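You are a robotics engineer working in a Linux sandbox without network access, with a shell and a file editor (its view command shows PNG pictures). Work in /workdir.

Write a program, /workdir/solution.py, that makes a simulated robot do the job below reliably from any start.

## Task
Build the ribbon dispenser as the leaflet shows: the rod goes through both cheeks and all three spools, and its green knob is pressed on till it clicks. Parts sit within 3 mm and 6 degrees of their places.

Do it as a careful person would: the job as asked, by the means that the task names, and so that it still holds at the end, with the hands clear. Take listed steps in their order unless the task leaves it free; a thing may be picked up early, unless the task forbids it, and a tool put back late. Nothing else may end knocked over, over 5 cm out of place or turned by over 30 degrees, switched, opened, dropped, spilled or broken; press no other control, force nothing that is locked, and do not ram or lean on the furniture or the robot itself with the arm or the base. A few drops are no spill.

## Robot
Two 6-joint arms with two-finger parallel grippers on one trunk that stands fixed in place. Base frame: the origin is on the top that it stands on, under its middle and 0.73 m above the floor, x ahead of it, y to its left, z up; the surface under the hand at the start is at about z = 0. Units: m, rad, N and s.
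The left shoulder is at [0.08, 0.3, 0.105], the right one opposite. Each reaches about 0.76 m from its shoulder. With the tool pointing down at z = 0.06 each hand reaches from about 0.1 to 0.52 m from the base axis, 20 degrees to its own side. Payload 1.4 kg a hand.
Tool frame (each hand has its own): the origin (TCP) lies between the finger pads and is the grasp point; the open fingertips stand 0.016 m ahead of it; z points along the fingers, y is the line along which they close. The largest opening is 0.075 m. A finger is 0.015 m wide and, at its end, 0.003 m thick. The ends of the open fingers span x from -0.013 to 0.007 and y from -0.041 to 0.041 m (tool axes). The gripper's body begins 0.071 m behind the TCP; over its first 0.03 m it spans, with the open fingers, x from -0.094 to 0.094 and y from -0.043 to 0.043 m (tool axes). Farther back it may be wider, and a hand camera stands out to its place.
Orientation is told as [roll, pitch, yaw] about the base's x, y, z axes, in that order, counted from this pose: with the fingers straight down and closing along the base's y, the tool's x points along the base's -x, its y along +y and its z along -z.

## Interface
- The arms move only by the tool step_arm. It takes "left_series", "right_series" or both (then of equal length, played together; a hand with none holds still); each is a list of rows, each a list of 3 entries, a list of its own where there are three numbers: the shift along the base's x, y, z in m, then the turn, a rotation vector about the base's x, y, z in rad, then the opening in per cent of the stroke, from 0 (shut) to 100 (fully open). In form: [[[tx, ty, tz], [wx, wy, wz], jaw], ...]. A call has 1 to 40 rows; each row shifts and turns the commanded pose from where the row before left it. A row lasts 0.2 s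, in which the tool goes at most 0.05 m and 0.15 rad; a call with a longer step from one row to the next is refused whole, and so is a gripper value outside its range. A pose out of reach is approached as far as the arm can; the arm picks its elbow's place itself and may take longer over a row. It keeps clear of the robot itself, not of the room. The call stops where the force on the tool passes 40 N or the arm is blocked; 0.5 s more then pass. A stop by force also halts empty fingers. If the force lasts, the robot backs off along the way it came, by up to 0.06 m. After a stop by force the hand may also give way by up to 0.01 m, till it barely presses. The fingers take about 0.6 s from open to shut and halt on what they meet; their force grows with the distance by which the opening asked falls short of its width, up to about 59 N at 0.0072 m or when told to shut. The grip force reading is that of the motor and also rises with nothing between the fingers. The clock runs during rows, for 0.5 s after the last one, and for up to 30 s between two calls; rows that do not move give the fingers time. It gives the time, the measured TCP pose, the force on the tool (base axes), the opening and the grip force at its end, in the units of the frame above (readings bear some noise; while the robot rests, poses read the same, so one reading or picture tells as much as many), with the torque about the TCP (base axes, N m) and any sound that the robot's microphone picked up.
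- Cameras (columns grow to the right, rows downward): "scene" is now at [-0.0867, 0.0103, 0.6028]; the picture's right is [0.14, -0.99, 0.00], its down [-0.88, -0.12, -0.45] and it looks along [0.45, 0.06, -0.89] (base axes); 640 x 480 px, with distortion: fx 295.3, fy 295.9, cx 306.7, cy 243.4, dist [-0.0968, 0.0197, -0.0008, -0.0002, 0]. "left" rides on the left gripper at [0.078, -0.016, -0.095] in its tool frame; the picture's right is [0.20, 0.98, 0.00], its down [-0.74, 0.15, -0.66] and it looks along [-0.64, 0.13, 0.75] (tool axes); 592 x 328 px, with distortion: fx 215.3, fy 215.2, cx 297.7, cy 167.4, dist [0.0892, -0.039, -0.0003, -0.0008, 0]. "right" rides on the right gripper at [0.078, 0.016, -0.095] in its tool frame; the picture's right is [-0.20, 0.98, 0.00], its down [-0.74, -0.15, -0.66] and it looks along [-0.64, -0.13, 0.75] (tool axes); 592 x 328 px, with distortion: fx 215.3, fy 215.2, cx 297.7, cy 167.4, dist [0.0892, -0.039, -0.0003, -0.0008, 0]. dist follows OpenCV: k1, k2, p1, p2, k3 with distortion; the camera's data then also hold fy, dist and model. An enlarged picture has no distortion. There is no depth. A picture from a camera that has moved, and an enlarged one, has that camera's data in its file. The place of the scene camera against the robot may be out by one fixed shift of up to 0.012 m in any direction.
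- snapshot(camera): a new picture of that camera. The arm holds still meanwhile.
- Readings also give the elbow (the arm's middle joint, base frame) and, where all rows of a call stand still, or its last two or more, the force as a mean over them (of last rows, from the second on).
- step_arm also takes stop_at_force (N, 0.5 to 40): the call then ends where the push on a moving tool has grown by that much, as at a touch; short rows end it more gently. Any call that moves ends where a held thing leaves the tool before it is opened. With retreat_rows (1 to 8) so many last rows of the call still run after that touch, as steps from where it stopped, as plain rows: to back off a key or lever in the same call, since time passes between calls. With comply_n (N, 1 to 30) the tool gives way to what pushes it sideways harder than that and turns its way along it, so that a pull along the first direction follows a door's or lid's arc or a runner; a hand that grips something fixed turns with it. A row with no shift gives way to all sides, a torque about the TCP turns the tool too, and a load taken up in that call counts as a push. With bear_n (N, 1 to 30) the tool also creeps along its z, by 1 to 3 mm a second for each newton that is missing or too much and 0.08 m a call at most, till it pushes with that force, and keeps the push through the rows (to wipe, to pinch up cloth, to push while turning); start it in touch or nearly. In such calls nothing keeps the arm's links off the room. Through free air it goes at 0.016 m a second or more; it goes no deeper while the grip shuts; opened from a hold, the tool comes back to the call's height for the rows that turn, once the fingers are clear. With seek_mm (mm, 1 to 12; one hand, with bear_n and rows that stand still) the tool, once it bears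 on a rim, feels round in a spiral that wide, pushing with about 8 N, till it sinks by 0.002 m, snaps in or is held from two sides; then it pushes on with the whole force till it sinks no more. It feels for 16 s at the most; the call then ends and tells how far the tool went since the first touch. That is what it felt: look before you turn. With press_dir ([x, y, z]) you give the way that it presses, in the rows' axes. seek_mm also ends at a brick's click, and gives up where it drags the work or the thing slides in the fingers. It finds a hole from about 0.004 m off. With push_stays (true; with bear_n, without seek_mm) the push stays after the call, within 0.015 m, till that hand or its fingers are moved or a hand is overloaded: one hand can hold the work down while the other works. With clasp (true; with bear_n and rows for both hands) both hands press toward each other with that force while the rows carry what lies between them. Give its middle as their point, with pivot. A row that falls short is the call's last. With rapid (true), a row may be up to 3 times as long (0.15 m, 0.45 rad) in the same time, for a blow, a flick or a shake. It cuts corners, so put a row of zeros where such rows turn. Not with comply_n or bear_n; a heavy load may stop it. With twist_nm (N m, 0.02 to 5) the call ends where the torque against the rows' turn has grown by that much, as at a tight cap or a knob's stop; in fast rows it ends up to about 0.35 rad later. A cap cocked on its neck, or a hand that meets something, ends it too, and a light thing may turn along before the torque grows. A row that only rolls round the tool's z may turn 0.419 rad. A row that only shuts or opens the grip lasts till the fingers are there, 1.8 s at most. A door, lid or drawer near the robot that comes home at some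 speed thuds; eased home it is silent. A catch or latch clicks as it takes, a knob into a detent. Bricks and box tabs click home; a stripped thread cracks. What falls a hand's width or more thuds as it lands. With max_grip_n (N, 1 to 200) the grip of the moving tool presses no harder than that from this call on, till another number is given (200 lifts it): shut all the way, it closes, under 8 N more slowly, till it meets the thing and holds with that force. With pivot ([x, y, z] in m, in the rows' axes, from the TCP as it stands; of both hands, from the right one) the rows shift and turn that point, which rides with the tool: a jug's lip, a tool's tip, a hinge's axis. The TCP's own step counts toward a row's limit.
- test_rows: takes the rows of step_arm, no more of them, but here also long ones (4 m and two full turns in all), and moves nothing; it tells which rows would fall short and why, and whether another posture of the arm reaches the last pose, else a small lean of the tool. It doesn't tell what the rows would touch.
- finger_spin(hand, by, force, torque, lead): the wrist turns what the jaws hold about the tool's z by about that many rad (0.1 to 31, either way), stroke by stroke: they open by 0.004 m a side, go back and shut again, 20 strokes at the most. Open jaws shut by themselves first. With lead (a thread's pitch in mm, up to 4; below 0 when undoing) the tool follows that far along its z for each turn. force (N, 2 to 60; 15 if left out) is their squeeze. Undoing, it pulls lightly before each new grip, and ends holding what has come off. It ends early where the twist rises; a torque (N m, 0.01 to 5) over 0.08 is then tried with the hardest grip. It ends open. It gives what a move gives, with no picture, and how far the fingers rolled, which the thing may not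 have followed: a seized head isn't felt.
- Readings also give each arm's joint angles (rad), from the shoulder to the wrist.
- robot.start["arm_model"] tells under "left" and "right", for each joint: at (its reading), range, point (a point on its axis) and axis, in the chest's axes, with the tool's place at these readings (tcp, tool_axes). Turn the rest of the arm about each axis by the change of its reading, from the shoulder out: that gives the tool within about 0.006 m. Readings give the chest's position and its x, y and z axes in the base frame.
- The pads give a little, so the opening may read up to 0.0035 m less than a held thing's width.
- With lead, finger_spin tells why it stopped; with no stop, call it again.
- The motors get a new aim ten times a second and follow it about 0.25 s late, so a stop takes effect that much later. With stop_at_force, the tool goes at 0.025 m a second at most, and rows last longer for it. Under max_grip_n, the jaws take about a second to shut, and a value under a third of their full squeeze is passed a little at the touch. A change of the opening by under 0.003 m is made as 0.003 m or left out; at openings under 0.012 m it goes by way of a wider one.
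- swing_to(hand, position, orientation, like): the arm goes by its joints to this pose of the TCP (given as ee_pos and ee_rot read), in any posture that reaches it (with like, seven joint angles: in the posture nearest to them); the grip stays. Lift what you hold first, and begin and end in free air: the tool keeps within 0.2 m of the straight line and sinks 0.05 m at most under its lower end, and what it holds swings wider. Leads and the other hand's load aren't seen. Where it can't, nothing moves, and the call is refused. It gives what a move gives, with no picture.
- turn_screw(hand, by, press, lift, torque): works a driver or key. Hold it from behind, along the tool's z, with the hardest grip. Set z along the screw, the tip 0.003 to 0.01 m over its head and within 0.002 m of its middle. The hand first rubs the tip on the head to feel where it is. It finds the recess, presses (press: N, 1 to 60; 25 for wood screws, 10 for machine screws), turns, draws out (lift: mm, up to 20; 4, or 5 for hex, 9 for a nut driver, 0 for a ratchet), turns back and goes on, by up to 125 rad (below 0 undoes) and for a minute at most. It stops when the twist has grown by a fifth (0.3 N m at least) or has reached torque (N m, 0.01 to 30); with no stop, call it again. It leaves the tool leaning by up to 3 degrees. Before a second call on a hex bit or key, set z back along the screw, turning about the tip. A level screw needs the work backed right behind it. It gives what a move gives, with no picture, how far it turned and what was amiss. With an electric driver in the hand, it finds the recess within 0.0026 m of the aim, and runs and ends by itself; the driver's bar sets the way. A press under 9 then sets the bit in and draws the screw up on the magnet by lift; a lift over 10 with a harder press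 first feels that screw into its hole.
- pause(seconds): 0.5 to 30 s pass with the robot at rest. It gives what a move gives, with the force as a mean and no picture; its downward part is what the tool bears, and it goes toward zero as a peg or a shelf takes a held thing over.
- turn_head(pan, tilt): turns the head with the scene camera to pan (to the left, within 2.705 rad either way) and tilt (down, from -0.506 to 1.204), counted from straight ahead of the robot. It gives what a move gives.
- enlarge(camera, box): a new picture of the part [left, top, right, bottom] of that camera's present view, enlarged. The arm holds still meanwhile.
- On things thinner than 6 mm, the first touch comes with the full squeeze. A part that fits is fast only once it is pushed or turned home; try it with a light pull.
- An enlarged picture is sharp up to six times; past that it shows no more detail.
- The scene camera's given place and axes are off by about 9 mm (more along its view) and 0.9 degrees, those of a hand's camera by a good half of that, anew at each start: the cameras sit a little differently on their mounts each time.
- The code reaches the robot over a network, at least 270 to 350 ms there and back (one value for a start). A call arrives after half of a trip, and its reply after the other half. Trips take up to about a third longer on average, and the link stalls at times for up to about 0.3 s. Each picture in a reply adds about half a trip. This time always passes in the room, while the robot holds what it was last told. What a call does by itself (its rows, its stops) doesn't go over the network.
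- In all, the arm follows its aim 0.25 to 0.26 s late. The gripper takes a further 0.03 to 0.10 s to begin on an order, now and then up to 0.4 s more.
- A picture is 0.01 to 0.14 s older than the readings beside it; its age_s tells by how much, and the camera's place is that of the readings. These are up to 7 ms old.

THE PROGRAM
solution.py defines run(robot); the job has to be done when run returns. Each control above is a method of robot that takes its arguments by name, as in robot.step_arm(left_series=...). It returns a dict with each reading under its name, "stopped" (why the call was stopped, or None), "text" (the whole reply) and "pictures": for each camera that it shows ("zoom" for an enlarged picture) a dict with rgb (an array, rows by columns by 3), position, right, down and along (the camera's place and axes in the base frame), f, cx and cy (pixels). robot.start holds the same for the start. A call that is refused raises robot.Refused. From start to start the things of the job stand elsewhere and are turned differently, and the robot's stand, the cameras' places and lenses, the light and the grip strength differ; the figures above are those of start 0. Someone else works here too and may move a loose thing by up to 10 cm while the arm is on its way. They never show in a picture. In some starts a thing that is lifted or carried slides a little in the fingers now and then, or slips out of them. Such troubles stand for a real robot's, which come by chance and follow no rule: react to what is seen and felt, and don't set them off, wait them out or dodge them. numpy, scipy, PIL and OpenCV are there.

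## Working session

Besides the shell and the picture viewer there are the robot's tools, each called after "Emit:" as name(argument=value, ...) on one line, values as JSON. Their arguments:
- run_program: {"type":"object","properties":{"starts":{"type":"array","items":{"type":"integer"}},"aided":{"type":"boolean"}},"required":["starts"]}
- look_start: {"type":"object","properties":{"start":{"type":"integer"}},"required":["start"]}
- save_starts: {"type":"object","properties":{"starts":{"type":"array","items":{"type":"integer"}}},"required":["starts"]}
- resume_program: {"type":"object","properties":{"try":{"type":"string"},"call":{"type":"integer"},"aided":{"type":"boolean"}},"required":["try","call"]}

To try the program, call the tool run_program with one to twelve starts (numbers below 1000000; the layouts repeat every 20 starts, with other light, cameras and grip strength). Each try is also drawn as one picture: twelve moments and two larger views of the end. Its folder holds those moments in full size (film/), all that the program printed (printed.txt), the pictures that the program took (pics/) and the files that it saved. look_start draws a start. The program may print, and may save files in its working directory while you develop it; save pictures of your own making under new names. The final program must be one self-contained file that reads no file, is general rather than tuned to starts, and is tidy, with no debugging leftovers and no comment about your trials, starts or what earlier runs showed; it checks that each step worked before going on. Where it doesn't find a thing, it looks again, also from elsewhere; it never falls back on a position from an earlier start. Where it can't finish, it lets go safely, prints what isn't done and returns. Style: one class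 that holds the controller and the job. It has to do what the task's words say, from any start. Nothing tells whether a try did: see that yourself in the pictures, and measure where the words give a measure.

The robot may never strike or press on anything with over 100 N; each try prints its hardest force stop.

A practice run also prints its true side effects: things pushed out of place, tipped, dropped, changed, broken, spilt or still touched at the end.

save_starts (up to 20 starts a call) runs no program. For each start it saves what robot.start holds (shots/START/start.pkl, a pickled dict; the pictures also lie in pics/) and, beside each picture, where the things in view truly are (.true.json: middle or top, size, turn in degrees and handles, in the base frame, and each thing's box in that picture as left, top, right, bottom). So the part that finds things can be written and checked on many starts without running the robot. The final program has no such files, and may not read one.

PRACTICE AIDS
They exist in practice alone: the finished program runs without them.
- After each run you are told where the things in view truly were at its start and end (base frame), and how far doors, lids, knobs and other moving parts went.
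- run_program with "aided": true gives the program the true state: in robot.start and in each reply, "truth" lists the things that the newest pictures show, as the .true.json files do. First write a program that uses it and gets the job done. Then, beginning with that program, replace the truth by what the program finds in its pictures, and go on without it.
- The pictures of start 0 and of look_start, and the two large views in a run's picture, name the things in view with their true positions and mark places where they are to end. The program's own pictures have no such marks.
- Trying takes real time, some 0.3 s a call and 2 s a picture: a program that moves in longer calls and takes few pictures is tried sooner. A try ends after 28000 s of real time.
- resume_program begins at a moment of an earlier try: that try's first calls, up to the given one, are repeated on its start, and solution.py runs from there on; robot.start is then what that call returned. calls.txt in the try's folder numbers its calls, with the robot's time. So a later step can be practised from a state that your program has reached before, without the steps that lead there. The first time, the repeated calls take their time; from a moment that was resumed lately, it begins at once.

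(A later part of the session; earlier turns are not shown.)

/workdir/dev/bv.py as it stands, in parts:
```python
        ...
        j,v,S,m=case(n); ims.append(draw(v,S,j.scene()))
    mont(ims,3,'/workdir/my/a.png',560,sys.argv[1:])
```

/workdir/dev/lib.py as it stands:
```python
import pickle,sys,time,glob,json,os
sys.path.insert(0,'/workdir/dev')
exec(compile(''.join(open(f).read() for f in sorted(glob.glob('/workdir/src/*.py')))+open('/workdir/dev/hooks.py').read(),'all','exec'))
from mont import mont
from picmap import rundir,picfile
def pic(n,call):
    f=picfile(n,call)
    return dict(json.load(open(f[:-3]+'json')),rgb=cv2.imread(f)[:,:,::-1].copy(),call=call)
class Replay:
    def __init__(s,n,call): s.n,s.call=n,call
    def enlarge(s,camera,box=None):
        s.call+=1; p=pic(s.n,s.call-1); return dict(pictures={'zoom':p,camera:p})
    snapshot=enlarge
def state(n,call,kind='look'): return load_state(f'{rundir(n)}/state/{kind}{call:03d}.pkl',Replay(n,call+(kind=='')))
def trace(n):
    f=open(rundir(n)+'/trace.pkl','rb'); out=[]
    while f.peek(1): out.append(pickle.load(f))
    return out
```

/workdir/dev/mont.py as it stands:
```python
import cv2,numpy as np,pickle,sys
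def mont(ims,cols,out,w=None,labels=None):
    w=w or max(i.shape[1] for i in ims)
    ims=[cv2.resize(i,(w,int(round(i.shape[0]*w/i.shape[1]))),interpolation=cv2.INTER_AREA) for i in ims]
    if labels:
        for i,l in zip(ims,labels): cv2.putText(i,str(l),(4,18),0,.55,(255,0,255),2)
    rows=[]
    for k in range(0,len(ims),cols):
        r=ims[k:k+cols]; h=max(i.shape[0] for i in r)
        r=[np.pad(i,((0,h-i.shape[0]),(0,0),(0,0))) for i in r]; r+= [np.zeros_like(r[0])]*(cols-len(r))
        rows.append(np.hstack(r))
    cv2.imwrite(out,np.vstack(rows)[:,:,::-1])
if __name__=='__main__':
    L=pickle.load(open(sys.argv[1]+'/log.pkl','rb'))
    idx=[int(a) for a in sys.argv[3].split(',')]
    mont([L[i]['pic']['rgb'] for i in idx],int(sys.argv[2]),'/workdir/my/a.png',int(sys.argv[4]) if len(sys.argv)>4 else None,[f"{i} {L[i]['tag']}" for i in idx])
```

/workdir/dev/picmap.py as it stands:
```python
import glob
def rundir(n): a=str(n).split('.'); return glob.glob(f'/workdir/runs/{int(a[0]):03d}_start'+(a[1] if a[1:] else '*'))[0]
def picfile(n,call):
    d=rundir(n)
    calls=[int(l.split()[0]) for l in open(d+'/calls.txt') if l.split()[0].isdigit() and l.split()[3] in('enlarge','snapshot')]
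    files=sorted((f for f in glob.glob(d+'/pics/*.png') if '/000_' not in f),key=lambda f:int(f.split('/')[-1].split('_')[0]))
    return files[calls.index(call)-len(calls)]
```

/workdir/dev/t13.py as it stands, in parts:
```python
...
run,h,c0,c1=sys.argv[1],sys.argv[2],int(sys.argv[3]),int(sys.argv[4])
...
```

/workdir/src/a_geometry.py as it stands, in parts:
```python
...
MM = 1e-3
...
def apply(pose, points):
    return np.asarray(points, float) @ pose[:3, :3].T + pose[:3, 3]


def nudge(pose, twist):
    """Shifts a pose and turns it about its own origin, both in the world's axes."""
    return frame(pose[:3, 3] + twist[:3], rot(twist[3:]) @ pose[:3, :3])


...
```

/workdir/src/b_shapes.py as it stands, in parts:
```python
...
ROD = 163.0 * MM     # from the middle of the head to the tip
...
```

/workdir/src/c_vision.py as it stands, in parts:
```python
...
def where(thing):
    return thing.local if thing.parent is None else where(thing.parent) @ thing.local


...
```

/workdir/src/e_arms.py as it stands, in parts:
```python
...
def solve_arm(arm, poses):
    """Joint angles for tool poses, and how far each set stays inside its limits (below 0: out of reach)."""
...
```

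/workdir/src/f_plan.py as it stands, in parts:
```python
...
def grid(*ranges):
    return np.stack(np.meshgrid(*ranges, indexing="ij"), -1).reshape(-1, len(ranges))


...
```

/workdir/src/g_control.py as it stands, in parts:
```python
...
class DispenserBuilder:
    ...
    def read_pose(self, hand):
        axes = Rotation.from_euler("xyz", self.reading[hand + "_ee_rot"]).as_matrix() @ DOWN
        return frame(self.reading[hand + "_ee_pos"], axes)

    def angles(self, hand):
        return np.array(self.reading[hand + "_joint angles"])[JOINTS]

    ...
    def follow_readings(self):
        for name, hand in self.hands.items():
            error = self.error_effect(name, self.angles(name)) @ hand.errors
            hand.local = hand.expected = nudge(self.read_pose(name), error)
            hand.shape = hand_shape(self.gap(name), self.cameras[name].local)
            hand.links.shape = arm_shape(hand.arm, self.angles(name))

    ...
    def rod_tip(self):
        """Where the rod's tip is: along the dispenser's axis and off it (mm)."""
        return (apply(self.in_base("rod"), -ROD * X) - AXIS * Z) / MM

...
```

```bash
cd /workdir && cat dev/rod.sh; dev/rod.sh 027_start41 | cut -c1-200 | head -100
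```

```text
#!/bin/bash
sed -n '/CHECKPOINT rod held/,/CHECKPOINT knob/p' /workdir/runs/$1*/log.txt | grep -E 'TIP|fit' | sed -E 's/ (red|yellow|blue|base|c1):[^)]*\)//g; s/ +/ /g; s/^.[0-9]+ [0-9]+.//' | paste - - | cut -c1-200
 fit s167,l168,r169 c2:90,81,79(-1.0 0.1 0.1 y0.1) rod:90,71,88(-1.6 1.0 0.4)	 TIP 90 (0, 0) [90.13 -0.3 -1.94] [0.2 0.45] [216.79 19.11]
 fit s174,l175,r176 c2:87,77,82(-1.1 0.1 0.2 y0.1) rod:97,72,90(-1.1 0.9 0.8)	 TIP 80 (0, 0) [79.18 1.03 1.53] [-0.27 0.43] [216.74 19.12]
 fit s180,l181,r182 c2:95,79,79(-1.1 0.1 0.2 y0.1) rod:95,71,87(-1.6 1.0 0.8 t91)	 TIP 74 (0, 0) [74.11 -2.29 -0.88] [0.29 0.7 ] [216.76 19.11]
 fit s185,l186 c2:95,79(-1.1 0.1 0.1 y0.1) rod:96,72(-1.6 1.0 -0.0 t91)	 TIP 74 [0. 0.] [74.09 -0.92 -0.6 ] [0.02 0.66] [216.76 19.12]
 fit s191,l192 c2:90,77(-1.0 0.0 0.1 y0.1 t2) rod:96,71(-1.3 0.8 0.0 t91)	 TIP 63 [0. 0.] [68.68 1.78 -0.67] [-0.33 0.72] [216.79 22.43]
 fit s196,l197 c2:88,73(-1.0 0.0 0.1 y0.2 t2) rod:86,72(-1.4 0.8 0.1 t91)	 TIP 74 [ 1. -2.5] [71.76 -1.7 -2.02] [-0.04 1.02] [216.71 22.52]
 fit s200,l201 c2:82,74(-1.0 -0.0 0.1 y0.2 t2) rod:95,70(-0.9 1.3 0.1 t91)	 TIP 74 [ 1. -2.5] [73.21 -1. -2.73] [-0.23 1.45] [216.74 22.46]
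 fit s204,l205 c2:87,76(-1.1 -0.0 0.1 y0.0 t2) rod:93,72(-1.0 1.2 0.2 t91)	 TIP 74 [ 1. -2.5] [73.35 0.92 -1.5 ] [-0.18 1.4 ] [216.66 22.48]
 fit s210,l211 c2:90,77(-0.9 0.6 0.1 y0.2 t2) rod:95,73(-1.3 1.3 0.6 t92)	 TIP 63 [ 1. -2.5] [68.85 3.92 -3.67] [-1.08 1.73] [216.83 24.07]
 fit s215,l216 c2:93,74(-1.0 0.2 0.1 y0.2) rod:92,71(-1.0 1.1 0.6 t89)	 TIP 74 [-1. 2.5] [71.96 -3.73 3.26] [ 0.86 -0.81] [216.72 24.08]
 fit s219,l220 c2:93,74(-0.9 0.1 0.1 y0.2) rod:87,69(-0.7 0.8 -0.1)	 TIP 74 [-1. 2.5] [73.3 -2.15 1.99] [ 0.63 -0.45] [216.73 24.08]
 fit s225,l226 c2:86,79(-1.0 0.0 0.1 y-0.3 t2) rod:96,72(-0.7 0.6 0.6)	 TIP 63 [-1. 2.5] [68.32 1.45 1.85] [-0.01 0.11] [216.9 25.86]
 fit s230,l231 c2:93,74(-0.8 0.9 0.1 y0.4) rod:93,71(-1.3 1.1 -0.0 t91)	 TIP 74 [-2.8 -1. ] [71.8 -5.47 -1.94] [1.45 0.86] [216.8 25.87]
 fit s234,l235 c2:93,76(-0.7 0.9 0.1 y0.4) rod:92,71(-0.8 1.1 0.6 t91)	 TIP 74 [-2.8 -1. ] [73.79 -3.39 -1.37] [1. 0.92] [216.81 25.86]
 fit s240,l241 c2:89,76(-0.6 0.5 0.1 y0.4 t2) rod:96,70(-1.6 0.8 0.0 t91)	 TIP 63 [-2.8 -1. ] [64.12 -0.89 0.14] [0.81 0.86] [216.84 25.93]
 fit s246,l247 c2:94,74(-0.7 1.0 0.1 y-0.5) rod:92,68(-1.6 0.9 0.8)	 TIP 53 [0. 0.] [52.98 -0.86 -0.38] [0.19 0.35] [216.8 25.89]
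 fit s252,l253 c2:95,84(-1.4 0.9 0.1 y0.4 t1) rod:94,67(-1.1 0.4 0.7 t91)	 TIP 42 [0. 0.] [42.44 0.12 -0.02] [-0.16 0.75] [216.87 25.86]
 fit s261,l262 c2:99,76(-0.6 0.9 0.1 y0.4) rod:93,77(-1.3 0.4 0.9 t91)	 TIP 22 [0. 0.] [22.51 -0.26 -0.64] [0.16 0.58] [216.79 25.86]
 fit s267,l268 c2:89,82(-0.7 0.4 0.0 y-0.5 t1) rod:98,80(-1.0 0.9 0.2 t91)	 TIP 11 [0. 0.] [ 9.98 -1.05 -0.83] [0.29 0.92] [216.84 25.86]
 fit s277,l278 c2:94,81(-0.6 0.5 -0.9 y0.4 t2) rod:94,81(-1.3 0.4 -0.1 t91)	 TIP -15 [0. 0.] [-14.51 -0.68 0.51] [-0.01 0.53] [216.79 25.87]
 fit s283,l284 c2:43,77(-1.5 -0.0 -1.9 y0.1 t3) rod:93,81(-0.8 0.9 -0.1 t91)	 TIP -26 [0. 0.] [-26.04 0.79 0.19] [0.09 0.73] [216.81 25.8 ]
 fit s291,l292 c2:95,81(-1.0 0.5 -0.9 y0.4 t2) rod:93,68(-1.4 0.9 -0.3)	 TIP -45 [0. 0.] [-43.08 -1.7 -0.87] [0.14 0.66] [216.78 25.84]
 fit s295,l296 c2:43,80(-1.7 0.1 -1.0 y-0.0 t2) rod:96,67(-1.4 0.9 -0.0 t91)	 TIP -45 [0. 0.] [-44.05 0.69 -0.91] [-0.15 0.84] [216.82 25.8 ]
 fit s302,l303 c2:49,62(-0.8 0.1 -1.9 y-0.2 t2) rod:84,55(-0.4 -5.3 -1.5)	 TIP -57 [0. 0.] [-51.88 0.28 -1.94] [0.15 1.19] [216.82 25.83]
 fit s307,l308 c2:39,26(-0.5 3.6 -2.9 y0.0 t6) rod:78,34(0.4 -5.1 -2.6)	 TIP -45 [ 1. -2.5] [-46.15 1.01 -2.66] [-0.49 1.62] [216.82 25.74]
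 fit s313,l314 c2:46,66(-1.6 0.2 -2.9 y0.2 t2) rod:62,50(-0.8 -2.3 -1.8)	 TIP -57 [ 1. -2.5] [-56.83 1.61 -1.05] [-0.29 1.06] [216.8 25.84]
 fit s317,l318 c2:88,61(-0.7 0.4 -2.0 y0.4 t1) rod:79,46(0.0 -6.1 -2.6)	 TIP -57 [0. 0.] [-53.04 0.2 -1.76] [-0.15 1.03] [216.82 25.84]
 fit s321,l322 c2:57,45(0.2 0.4 -1.9 y0.5 t3) rod:91,63(-0.7 -7.7 -1.7 t89)	 TIP -57 [0. 0.] [-53.47 -0.49 -0.96] [-0.16 0.46] [216.77 25.86]
 fit s325,l326 c2:55,62(-0.9 0.2 -2.0 y-0.1 t3) rod:75,64(-0.0 -11.6 -1.2)	 TIP -57 [0. 0.] [-53.53 -0.18 -1.04] [0.07 0.8 ] [216.82 25.85]
 fit s332,l333 c2:88,57(-0.9 0.4 -2.0 y0.1 t3) rod:89,61(-0.4 -10.5 -1.1)	 TIP -69 [0. 0.] [-67.61 -0.34 -1.22] [-0.02 1. ] [216.79 25.91]
 fit s339,l340 c2:60,57(-0.9 -0.3 -1.9 y-0.5 t2) rod:95,44(-0.4 -10.6 -1.2 t91)	 TIP -82 [0. 0.] [-70. 0.5 -1.45] [-0.26 1.12] [216.22 33.42]
 fit s345,l346 c2:65,56(-0.7 -0.4 -1.9 y-0.4 t2) rod:92,53(0.1 -10.2 -1.2 t91)	 TIP -82 [ 1. -2.5] [-69.53 1.53 -4.12] [-0.68 2.21] [216.26 40.2 ]
 fit s349,l350 c2:91,45(0.0 -0.3 -3.0 y-0.5 t3) rod:81,29(0.1 -10.3 -1.8 t89)	 TIP -69 [-1. 2.5] [-69.39 -2.47 -0.25] [0.72 0.54] [216.13 40.27]
 fit s353,l354 c2:91,52(0.3 -0.3 -3.0 y-0.5 t3) rod:77,50(-0.2 -11.4 -1.1 t89)	 TIP -69 [-1. 2.5] [-69.33 -2.77 3.05] [ 0.66 -0.46] [216.21 40.33]
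 fit s357,l358 c2:91,56(-0.6 0.6 -3.0 y-0.4 t2) rod:73,51(-0.7 -11.1 -1.0 t89)	 TIP -69 [-1. 2.5] [-68.65 -1.81 3.31] [ 0.36 -0.59] [216.22 40.29]
 fit s364,l365 c2:58,60(-1.8 -0.5 -2.8 y-1.2 t2) rod:83,64(-1.4 -10.6 0.4)	 TIP -82 [-1. 2.5] [-70.01 1.04 1.18] [-0.26 0.41] [216.46 45.41]
 fit s368,l369 c2:46,63(-1.4 -0.2 -2.9 y-0.7 t2) rod:73,64(-1.1 -10.9 0.4 t91)	 TIP -69 [-2.8 -1. ] [-69.49 -1.34 0.18] [0.8 1.06] [216.51 45.58]
 fit s375,l376 c2:60,63(-2.0 0.1 -2.9 y-0.1 t2) rod:85,58(-0.6 -10.0 0.4 t91)	 TIP -82 [-2.8 -1. ] [-70.16 0.12 -1.18] [0.15 1.33] [215.3 53.83]
 fit s379,l380 c2:95,76(-0.2 0.6 -0.9 y0.0 t2) rod:80,54(-1.1 -10.3 0.0)	 TIP -69 [2.8 1. ] [-69.79 -0.65 -0.1 ] [-0.31 0.34] [215.33 53.98]
 fit s383,l384 c2:95,76(-0.4 0.6 -0.8 y-0.1 t3) rod:79,-(-0.9 -10.2 -0.4)	 TIP -69 [2.8 1. ] [-69.77 0.1 -0.89] [-0.67 0.56] [215.31 54. ]
 fit s387,l388 c2:90,56(-1.1 0.3 -1.9 y-0.6 t2) rod:83,67(-1.0 -10.5 0.1)	 TIP -69 [2.8 1. ] [-69.46 1.04 3.07] [-0.74 -0.39] [215.33 54.03]
 fit s394,l395 c2:65,71(-1.7 -0.2 -1.9 y-0.3 t2) rod:74,60(-0.9 -9.3 0.6 t91)	 TIP -82 [2.8 1. ] [-70.3 0.84 -0.34] [-0.27 0.91] [216.21 61.4 ]
 fit s398,l399 c2:59,67(-1.4 0.3 -2.9 y-0.3 t2) rod:76,47(-0.6 -10.9 -0.7 t91)	 TIP -69 [ 1. -5.5] [-69.14 0.88 -2.3 ] [-0.35 1.95] [216.48 61.87]
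 fit s402,l403 c2:66,67(-1.1 -0.4 -2.9 y0.0 t2) rod:79,43(-0.5 -10.8 -0.7 t91)	 TIP -69 [ 1. -5.5] [-69.02 0.9 -2.24] [-0.43 1.94] [216.61 62.11]
 fit s406,l407 c2:65,69(-1.2 0.5 -1.9 y-0.0 t2) rod:73,55(-0.5 -9.8 -0.0 t91)	 TIP -69 [ 1. -5.5] [-69.04 1.09 -2.68] [-0.48 2.01] [216.57 62.04]
 fit s413,l414 c2:74,81(-1.5 0.0 -0.8 y-0.9 t2) rod:87,40(-0.9 -10.3 -0.6)	 TIP -82 [ 1. -5.5] [-69. 1.54 -4.13] [-0.44 1.9 ] [217.64 70.6 ]
 fit s417,l418 c2:85,93(-1.7 0.2 -0.1 y-1.1 t2) rod:63,24(1.2 -10.2 -3.0 t87)	 TIP -69 [-1. 5.5] [-68.91 0.58 0.14] [ 0.26 -0.52] [217.66 70.88]
 fit s421,l422 c2:87,89(-1.5 0.5 -1.1 y-0.6 t2) rod:60,68(0.2 -9.1 -2.5 t87)	 TIP -69 [-1. 5.5] [-70.01 -0.62 2.36] [ 0.43 -0.97] [217.65 70.9 ]
 fit s425,l426 c2:94,71(-0.4 0.1 -2.0 y-0.6 t2) rod:72,38(0.1 -10.0 -2.6 t87)	 TIP -69 [-1. 5.5] [-69.26 -1.73 3.05] [ 0.44 -0.81] [217.66 70.79]
 fit s432,l433 c2:72,64(-1.1 0.3 -3.0 y-0.0 t2) rod:78,46(-1.1 -9.2 -1.3 t88)	 TIP -82 [-1. 5.5] [-70.99 0.47 4.92] [-0.46 -1.21] [217.53 74.8 ]
```

```bash
cd /workdir && cat > dev/t21.py <<'E'
from lib import *
import sys
n=sys.argv[1]; c=int(sys.argv[2]); a,b=int(sys.argv[3]),int(sys.argv[4])
job=state(n,c)
tr=trace(n)
for call,name,k,r in tr:
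    if name=='step_arm' and a<=call<=b:
        job.reading=r; job.follow_readings()
        rows=np.array([np.r_[x[0],x[1]] for x in k['right_series']]).sum(0)
        tipw=apply(where(job.things['rod']),-ROD*X)-job.hands['right'].local[:3,3]
        d=(rows[:3]+np.cross(rows[3:],tipw))@where(job.things['base'])[:3,:3]/MM
        print(call,'cmd dtip',d,'tip',job.rod_tip(),'q',job.angles('right')*1e3, r['right_ft_force'])
E
cd dev && python3 t21.py 27.41 191 163 245
```

```text
163 cmd dtip [-2.69 -0.    0.17] tip [99.24  0.23 -3.42] q [   -7.  -443.  2464.  1093.   986. -1576.] [1.5, -0.9, 1.1]
164 cmd dtip [-3.09 -0.35  0.47] tip [96.69 -0.29 -3.68] q [    9.  -452.  2471.  1087.   984. -1550.] [0.7, -0.5, -2.1]
165 cmd dtip [-3.06 -0.    0.66] tip [92.51 -0.11 -4.03] q [   33.  -452.  2475.  1070.   984. -1524.] [-0.5, -0.8, 0.4]
166 cmd dtip [-2.01 -0.08  0.85] tip [90.45 -0.34 -2.49] q [   35.  -454.  2477.  1068.   974. -1520.] [1.0, -0.5, -0.3]
170 cmd dtip [-2.79  0.17  2.38] tip [88.29 -1.74 -1.48] q [   49.  -457.  2477.  1068.   974. -1504.] [1.0, -0.2, -0.2]
171 cmd dtip [-2.86  0.98  0.86] tip [84.99 -1.94 -0.57] q [   68.  -459.  2475.  1061.   974. -1480.] [0.4, -0.5, -0.8]
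172 cmd dtip [-2.39  1.12  0.3 ] tip [82.47 -1.1   0.51] q [   84.  -459.  2471.  1054.   972. -1463.] [0.0, -0.5, -0.2]
173 cmd dtip [-2.39  0.65 -0.35] tip [79.2   0.78  1.45] q [  105.  -466.  2471.  1040.   976. -1428.] [0.7, -1.2, 0.3]
177 cmd dtip [-2.24 -0.77 -0.5 ] tip [77.14  1.94  1.97] q [  115.  -473.  2477.  1025.   974. -1414.] [-0.1, 0.0, -0.9]
178 cmd dtip [-1.58 -1.33 -1.06] tip [75.    0.22  1.28] q [  131.  -482.  2484.  1019.   976. -1396.] [0.5, -0.3, 0.5]
179 cmd dtip [-1.31 -0.3  -0.65] tip [73.98 -2.46 -0.69] q [  145.  -478.  2484.  1018.   983. -1393.] [0.1, -0.5, 0.4]
183 cmd dtip [-0.07  1.39  0.78] tip [73.99 -1.63 -1.24] q [  143.  -471.  2480.  1018.   983. -1393.] [-2.0, -0.6, -1.0]
184 cmd dtip [-0.09  0.85  1.01] tip [74.09 -0.92 -0.6 ] q [  143.  -473.  2480.  1018.   983. -1386.] [0.6, -0.2, 0.0]
187 cmd dtip [-2.77  0.54  0.57] tip [71.99  0.8  -0.58] q [  157.  -475.  2478.  1005.   984. -1367.] [-0.8, -1.0, -0.8]
188 cmd dtip [-3.26 -0.56  0.6 ] tip [69.34  2.48  0.8 ] q [  168.  -476.  2478.   993.   983. -1353.] [2.8, -1.7, 0.1]
189 cmd dtip [-3.34 -1.57 -0.24] tip [68.11  1.95 -1.66] q [  188.  -478.  2480.   984.   997. -1330.] [0.6, -4.4, 1.4]
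190 cmd dtip [-4.26 -1.33  1.25] tip [64.73  1.05 -2.05] q [  213.  -480.  2482.   970.  1002. -1304.] [1.3, -2.6, 1.2]
193 cmd dtip [ 2.53 -0.22 -2.58] tip [64.94  0.94 -2.07] q [  213.  -482.  2482.   972.  1002. -1306.] [0.7, -0.5, 1.0]
194 cmd dtip [ 2.81 -0.31 -1.09] tip [66.89 -3.27 -3.21] q [  204.  -480.  2482.   990.  1002. -1325.] [-0.9, 1.3, -0.4]
195 cmd dtip [ 2.7   2.21 -0.33] tip [68.29 -1.92 -3.99] q [  197.  -478.  2480.   993.  1004. -1326.] [2.7, -0.5, 0.5]
198 cmd dtip [ 0.41  1.87 -0.31] tip [69.17 -0.16 -3.11] q [  192.  -482.  2480.   991.  1004. -1325.] [0.4, 0.5, -0.5]
199 cmd dtip [ 1.32  0.64 -0.74] tip [69.94 -1.09 -4.01] q [  195.  -480.  2478.   997.  1011. -1326.] [-0.1, -1.1, 0.1]
202 cmd dtip [0.2  1.24 0.53] tip [70.25  1.08 -3.05] q [  192.  -476.  2471.   997.  1011. -1330.] [-1.4, -1.2, -0.5]
203 cmd dtip [ 0.5  -0.08 -0.36] tip [70.64  1.6  -3.05] q [  188.  -476.  2471.   997.  1011. -1332.] [-1.3, 1.3, -0.7]
206 cmd dtip [-2.67  0.28 -0.43] tip [69.39  4.19 -2.18] q [  195.  -480.  2471.   986.  1012. -1314.] [1.6, -1.5, -0.6]
207 cmd dtip [-3.46 -1.58 -0.89] tip [64.91  3.36 -2.21] q [  223.  -483.  2475.   972.  1014. -1283.] [1.3, -1.1, 1.0]
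208 cmd dtip [-2.29 -1.06 -0.9 ] tip [64.82  3.32 -4.32] q [  230.  -482.  2477.   967.  1021. -1276.] [0.1, -2.7, 1.7]
209 cmd dtip [-3.82 -1.11  0.41] tip [63.04  3.25 -7.34] q [  258.  -483.  2477.   956.  1040. -1244.] [0.8, -4.5, 0.2]
212 cmd dtip [ 3.1  -4.34  4.5 ] tip [63.23 -1.21 -1.36] q [  218.  -476.  2480.   972.   998. -1314.] [-0.9, 1.8, 0.0]
213 cmd dtip [ 2.66 -0.24  0.09] tip [65.38 -3.97 -0.67] q [  199.  -473.  2480.   990.   988. -1340.] [-2.9, 1.0, -1.5]
214 cmd dtip [ 2.35  1.43 -0.22] tip [67.42 -4.35 -0.86] q [  185.  -469.  2478.   997.   984. -1360.] [-0.9, -0.1, -0.5]
217 cmd dtip [ 0.77  1.71 -0.49] tip [67.59 -1.86 -0.14] q [  182.  -468.  2477.   997.   984. -1356.] [-1.3, 1.2, -1.7]
218 cmd dtip [ 1.57  0.2  -0.79] tip [69.04 -1.59 -1.99] q [  180.  -461.  2473.   998.   991. -1358.] [-1.7, 1.3, 0.1]
221 cmd dtip [-2.83  1.1   0.68] tip [66.81 -0.26 -1.23] q [  192.  -468.  2473.   990.   993. -1335.] [1.4, -1.9, 0.8]
222 cmd dtip [-2.86 -0.18  0.12] tip [64.39 -0.73 -0.97] q [  211.  -471.  2473.   984.   995. -1314.] [0.4, -0.8, -0.4]
223 cmd dtip [-2.95  0.11 -0.04] tip [63.04  0.58 -1.91] q [  227.  -475.  2473.   972.  1005. -1297.] [1.1, -1.7, -0.1]
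224 cmd dtip [-3.68 -0.72  0.5 ] tip [60.67  0.96 -2.84] q [  244.  -475.  2475.   960.  1014. -1281.] [0.8, -3.3, 0.9]
227 cmd dtip [ 2.81 -3.56 -3.46] tip [61.4  -1.56 -3.57] q [  244.  -473.  2473.   965.  1014. -1293.] [-0.6, 0.0, 0.3]
228 cmd dtip [ 2.74 -0.95 -1.32] tip [62.58 -3.33 -5.2 ] q [  243.  -464.  2470.   974.  1019. -1306.] [-2.5, 1.5, -1.5]
229 cmd dtip [ 3.18  0.1  -0.32] tip [65.49 -5.48 -7.07] q [  229.  -457.  2468.   990.  1019. -1328.] [2.8, -0.3, 0.3]
232 cmd dtip [0.73 1.85 0.55] tip [66.07 -5.04 -6.79] q [  227.  -459.  2466.   991.  1019. -1328.] [-0.8, 0.4, -1.3]
233 cmd dtip [1.47 1.41 0.49] tip [67.71 -2.58 -6.  ] q [  216.  -461.  2466.   991.  1021. -1332.] [0.2, 0.1, -1.5]
236 cmd dtip [-2.74  0.58  0.68] tip [65.86 -2.7  -5.58] q [  227.  -461.  2464.   988.  1021. -1318.] [0.3, -0.3, -0.6]
237 cmd dtip [-3.28  0.33  0.25] tip [62.87 -2.85 -5.43] q [  246.  -461.  2464.   977.  1025. -1297.] [1.0, -2.4, 0.2]
238 cmd dtip [-3.09  0.41  0.16] tip [59.56 -0.92 -3.73] q [  265.  -469.  2464.   962.  1030. -1276.] [0.4, -1.6, 0.0]
239 cmd dtip [-2.71 -0.75 -0.92] tip [56.54 -1.25 -4.79] q [  283.  -469.  2466.   949.  1031. -1255.] [1.7, -1.2, -0.4]
242 cmd dtip [-3.02  1.04  0.48] tip [54.11 -0.34 -4.83] q [  295.  -473.  2473.   937.  1030. -1220.] [2.1, -0.8, 0.9]
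243 cmd dtip [-3.08 -0.13  0.18] tip [50.07  0.02 -4.21] q [  316.  -473.  2473.   923.  1030. -1194.] [1.1, -0.8, -0.1]
244 cmd dtip [-2.31 -0.31 -0.22] tip [48.02 -0.92 -4.81] q [  328.  -473.  2477.   913.  1033. -1189.] [1.3, -2.1, -0.5]
245 cmd dtip [-2.77  0.2   0.18] tip [44.87 -1.   -4.84] q [  344.  -469.  2477.   901.  1033. -1171.] [-0.5, -1.3, 0.0]
```

```bash
cd /workdir && for s in 48 49; do dev/rod.sh 027_start$s | cut -c1-200 ; echo; done
```

```text
 fit s167,l168,r169 c2:86,86,69(-0.5 0.4 0.1 y-0.2) rod:92,63,3(-1.1 0.1 0.7 t91)	 TIP 90 (0, 0) [92.19 -2.79 -3.72] [0.3 0.51] [245.53 18.31]
 fit s175,l176,r177 c2:89,86,85(-0.5 0.4 0.2 y-0.2) rod:90,77,87(-1.6 0.1 0.1 t91)	 TIP 80 (0, 0) [78.27 0.76 -0.49] [-0.07 0.64] [245.49 18.31]
 fit s181,l182,r183 c2:87,81,86(-0.4 0.4 0.2 y-0.2) rod:92,69,83(-0.9 0.1 -0.3 t91)	 TIP 74 (0, 0) [74.26 -0.55 -0.71] [0. 0.52] [245.54 18.33]
 fit s188,l189 c2:94,83(-1.3 0.4 0.2 y-0.1) rod:91,77(-1.3 0.4 0.4 t91)	 TIP 63 [0. 0.] [62.96 0.22 -0.06] [0.03 0.59] [245.51 18.32]
 fit s194,l195 c2:92,90(-1.3 -0.3 0.2 y-0.3 t1) rod:86,88(-0.9 -0.1 -0.2 t91)	 TIP 53 [0. 0.] [53.46 -0.03 0.1 ] [0.03 0.73] [245.52 18.3 ]
 fit s200,l201 c2:96,85(-1.3 -0.6 0.2 y-0.1) rod:90,82(-1.3 -0.5 0.5 t91)	 TIP 42 [0. 0.] [41.85 -0.27 0.27] [0.2 0.39] [245.55 18.27]
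 fit s208,l209 c2:86,81(-1.2 0.0 -0.8 y-0.3 t2) rod:83,82(-1.5 0.4 -0.0 t91)	 TIP 22 [0. 0.] [21.07 0.93 0.33] [-0.27 0.7 ] [245.48 18.35]
 fit s214,l215 c2:85,80(-1.4 -0.0 -0.9 y-0.1 t2) rod:89,82(-1.7 -0.2 0.5 t91)	 TIP 11 [0. 0.] [13.57 -0.48 -0.04] [0.02 0.59] [245.48 18.37]
 fit s225,l226 c2:95,83(-0.7 0.3 0.1 y-0.2) rod:77,82(-1.1 1.3 0.5 t91)	 TIP -15 [0. 0.] [-14.98 -1.12 -1.49] [0.2 0.94] [245.49 18.3 ]
 fit s231,l232 c2:94,87(-1.3 0.4 0.2 y-0.1) rod:81,84(-1.3 0.3 0.6)	 TIP -26 [0. 0.] [-23.95 -0.02 -0.98] [0.06 0.63] [245.54 18.34]
 fit s240,l241 c2:95,78(-1.4 -0.1 0.2 y-0.2 t1) rod:86,73(-1.4 -1.2 0.6)	 TIP -45 [0. 0.] [-43.45 -0.38 -0.91] [0.04 0.61] [245.46 18.29]
 fit s247,l248 c2:38,71(-2.2 -0.6 -1.8 y-0.3 t3) rod:78,16(-1.9 -0.6 0.7)	 TIP -57 [0. 0.] [-59.12 0.65 2.06] [0.04 0.01] [245.5 18.23]
 fit s251,l252 c2:95,82(-1.4 -0.3 -0.8 y-0.2 t1) rod:72,26(-0.6 0.2 0.4)	 TIP -57 [0. 0.] [-58.89 -0.12 -1.34] [0.04 0.75] [245.51 18.25]
 fit s257,l258 c2:45,79(-2.4 -0.4 -1.8 y-0.8 t3) rod:70,-(-1.8 0.3 0.8)	 TIP -69 [0. 0.] [-66.97 0.26 2.55] [-0.03 -0.26] [245.36 18.31]
 fit s261,l262 c2:79,78(-1.4 -0.1 -1.7 y-0.3 t2) rod:52,65(-1.8 1.2 1.7 t91)	 TIP -69 [0. 0.] [-71.81 -0.7 1.43] [0.05 0.43] [245.35 18.37]
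 fit s267,l268 c2:45,76(-1.5 -0.5 -1.8 y-0.4 t2) rod:62,69(-1.2 0.1 0.7 t91)	 TIP -82 [0. 0.] [-79.81 0.31 -0.53] [-0.06 1.1 ] [245.37 18.29]

 fit s179,l180,r181 c2:97,88,83(-1.1 -0.2 0.1 y0.0) rod:84,69,76(-1.2 0.2 0.9)	 TIP 90 (0, 0) [90.86 -0.17 4.64] [-0.01 -0.26] [231.82 -1.97]
 fit s186,l187,r188 c2:88,90,85(-1.2 -0.2 0.2 y0.0) rod:92,70,80(-1.5 0.4 0.6)	 TIP 80 (0, 0) [79.61 -0.2 0.01] [-0.13 0.63] [231.81 -1.95]
 fit s192,l193,r194 c2:95,88,83(-1.0 -0.2 0.1 y0.0) rod:88,71,85(-1.2 0.1 0.4)	 TIP 74 (0, 0) [73.97 -0.04 -0.09] [-0.12 0.56] [231.9 -1.96]
 fit s199,l200 c2:90,91(-0.9 -0.1 0.2 y-0.0) rod:90,68(-1.1 0.2 0.1)	 TIP 63 [0. 0.] [62.76 0.09 -0.27] [-0.23 0.5 ] [231.88 -1.99]
 fit s205,l206 c2:97,89(-0.9 -0.0 0.2 y-0.1) rod:90,66(-0.7 -0.0 0.8)	 TIP 53 [0. 0.] [54.04 0.52 -0.58] [-0.14 0.54] [231.82 -2. ]
 fit s212,l213 c2:84,86(-1.9 -0.6 -0.8 y-0.3 t3) rod:86,73(-0.9 0.4 -0.1 t91)	 TIP 42 [0. 0.] [42.64 1.38 0.21] [-0.13 0.73] [231.83 -1.96]
 fit s221,l222 c2:95,90(-1.0 -0.0 0.2 y-0.1) rod:81,70(-1.1 1.0 0.1 t91)	 TIP 22 [0. 0.] [21.01 0.22 -0.62] [-0.15 0.75] [231.83 -2.03]
 fit s227,l228 c2:97,86(-1.2 -0.2 0.1 y-0.1) rod:89,67(-0.7 -0.1 0.0)	 TIP 11 [0. 0.] [11.08 -0.22 -0.53] [-0.22 0.63] [231.84 -2.04]
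 fit s237,l238 c2:89,87(-0.2 -0.5 -0.9 y0.0 t2) rod:87,50(-1.2 0.6 0.7 t91)	 TIP -15 [0. 0.] [-14.66 -1.39 -0.89] [0.25 0.65] [231.81 -2.04]
 fit s243,l244 c2:87,86(-1.1 -0.5 -0.9 y0.0 t2) rod:80,41(-1.4 -0.3 0.1 t91)	 TIP -26 [0. 0.] [-25.7 -0.6 -0.63] [0.21 0.73] [231.8 -2.02]
 fit s251,l252 c2:94,85(-1.3 -0.0 0.1 y-0.0) rod:73,18(-1.1 -0.1 0.2 t91)	 TIP -45 [0. 0.] [-42.99 -1.11 -1.65] [0.13 0.81] [231.79 -2.07]
 fit s255,l256 c2:92,81(-1.0 -0.5 -0.8 y0.0 t2) rod:69,13(-1.7 -0.4 0.5 t91)	 TIP -45 [0. 0.] [-44.59 -0.54 -0.11] [0.04 0.64] [231.79 -2.03]
 fit s262,l263 c2:39,81(-1.2 -0.9 -0.9 y-0.1 t2) rod:62,6(-1.0 -0.5 -0.1)	 TIP -57 [0. 0.] [-57.6 0.36 -0.73] [-0.11 0.65] [231.8 -2.06]
 fit s268,l269 c2:37,84(-1.8 -1.0 -1.8 y-0.2 t3) rod:71,50(-2.1 -1.2 0.9)	 TIP -69 [0. 0.] [-66.83 1.58 2.48] [-0.3 -0.12] [231.8 -2.05]
 fit s272,l273 c2:37,82(-1.9 -0.9 -1.8 y-0.0 t3) rod:72,13(-1.9 -1.2 0.6)	 TIP -69 [0. 0.] [-69.87 0.19 1.78] [0.07 0.16] [231.81 -2.05]
 fit s276,l277 c2:33,81(-1.0 -1.0 -1.8 y-0.0 t2) rod:68,42(-2.0 -1.4 0.9 t91)	 TIP -69 [0. 0.] [-70.65 -0.11 0.58] [0.18 0.48] [231.8 -2.08]
 fit s282,l283 c2:52,80(-1.2 -0.9 -0.9 y-0.4 t2) rod:80,-(-1.6 -0.2 0.8)	 TIP -82 [0. 0.] [-81.86 -0.46 0.63] [0.09 0.4 ] [231.74 -2.1 ]
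```

```bash
cd /workdir && cat dev/t13.py; cat > dev/t22.py <<'E'
from lib import *
import sys
import matplotlib; matplotlib.use('Agg'); import matplotlib.pyplot as plt
fig,ax=plt.subplots(6,3,figsize=(18,13))
for col,n in enumerate(sys.argv[1:]):
    c=int([l for l in open(rundir(n)+'/log.txt') if 'CHECKPOINT rod held' in l][0][1:].split()[0])
    job=state(n,c,''); h=job.hands['right']; cmd=h.command
    Q=[];C=[]
    for call,name,k,r in trace(n):
        if name=='step_arm' and c<call<c+130 and 'right_series' in k:
            for x in k['right_series']: cmd=nudge(cmd,np.r_[x[0],x[1]])
            job.reading=r
            if r['right_finger_gap']>0.026: break
            Q.append(solve_arm(h.arm,[job.read_pose('right')])[0][0]); C.append(solve_arm(h.arm,[cmd])[0][0])
    Q=np.array(Q)*1e3;C=np.array(C)*1e3
    for j in range(6):
        ax[j,col].plot(C[1:,j]-Q[1:,j],'.-',label='lag'); ax[j,col].plot(np.diff(C[:,j])/2,'.-',label='dcmd/2'); ax[j,col].grid()
ax[0,0].legend(); plt.tight_layout(); plt.savefig('/workdir/my/a.png',dpi=80)
E
cd dev && python3 t22.py 27.41 27.48 27.49
```

```text
from lib import *
run,h,c0,c1=sys.argv[1],sys.argv[2],int(sys.argv[3]),int(sys.argv[4])
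j=state(run,c0); cmd=j.hands[h].command; arm=j.hands[h].arm; A=[];B=[]
for c,name,k,r in trace(run):
    if c<c0 or c>c1 or name!='step_arm' or h+'_series' not in k: continue
    for row in k.get(h+'_series',[]): cmd=nudge(cmd,np.r_[row[0],row[1]])
    j.reading=r; qc,qr=solve_arm(arm,[cmd,j.read_pose(h)])[0]
    tau=-forward(arm,qr[None])[1][0].T@np.r_[r[h+'_ft_force'],r[h+'_moment']]
    if len(sys.argv)<6 or c%int(sys.argv[5])==0: print(c,show(twist_to(cmd,j.read_pose(h))),np.round((qc-qr)*1e3).astype(int),np.round(tau,1))
    A.append(qc-qr);B.append(tau)
A,B=np.array(A),np.array(B); print([np.polyfit(A[:,i],B[:,i],1).round(1) for i in range(6)])Traceback (most recent call last):
  File "/workdir/dev/t22.py", line 3, in <module>
    import matplotlib; matplotlib.use('Agg'); import matplotlib.pyplot as plt
    ^^^^^^^^^^^^^^^^^
ModuleNotFoundError: No module named 'matplotlib'
```

```bash
cd /workdir && cat > dev/t22.py <<'E'
from lib import *
import sys
im=np.full((6*160,3*560,3),255,np.uint8)
for col,n in enumerate(sys.argv[1:]):
    c=int([l for l in open(rundir(n)+'/log.txt') if 'CHECKPOINT rod held' in l][0][1:].split()[0])
    job=state(n,c,''); h=job.hands['right']; cmd=h.command
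    Q=[];C=[]
    for call,name,k,r in trace(n):
        if name=='step_arm' and c<call<c+110 and 'right_series' in k:
            for x in k['right_series']: cmd=nudge(cmd,np.r_[x[0],x[1]])
            job.reading=r
            if r['right_finger_gap']>0.026: break
            Q.append(solve_arm(h.arm,[job.read_pose('right')])[0][0]); C.append(solve_arm(h.arm,[cmd])[0][0])
    Q=np.array(Q)*1e3;C=np.array(C)*1e3
    for j in range(6):
        for g in (-10,-5,0,5,10): cv2.line(im,(col*560,j*160+80-5*g),(col*560+540,j*160+80-5*g),(0,0,0) if g==0 else (210,210,210),1)
        for v,cl in ((np.clip(np.diff(C[:,j])/2,-14,14),(0,160,255)),(np.clip(C[1:,j]-Q[1:,j],-15,15),(200,0,0))):
            p=np.c_[col*560+7.5*np.arange(len(v)),j*160+80-5*v].astype(np.int32); cv2.polylines(im,[p],False,cl,1,cv2.LINE_AA)
cv2.imwrite('/workdir/my/a.png',im)
E
cd dev && python3 t22.py 27.41 27.48 27.49
```

```text
(no output)
```

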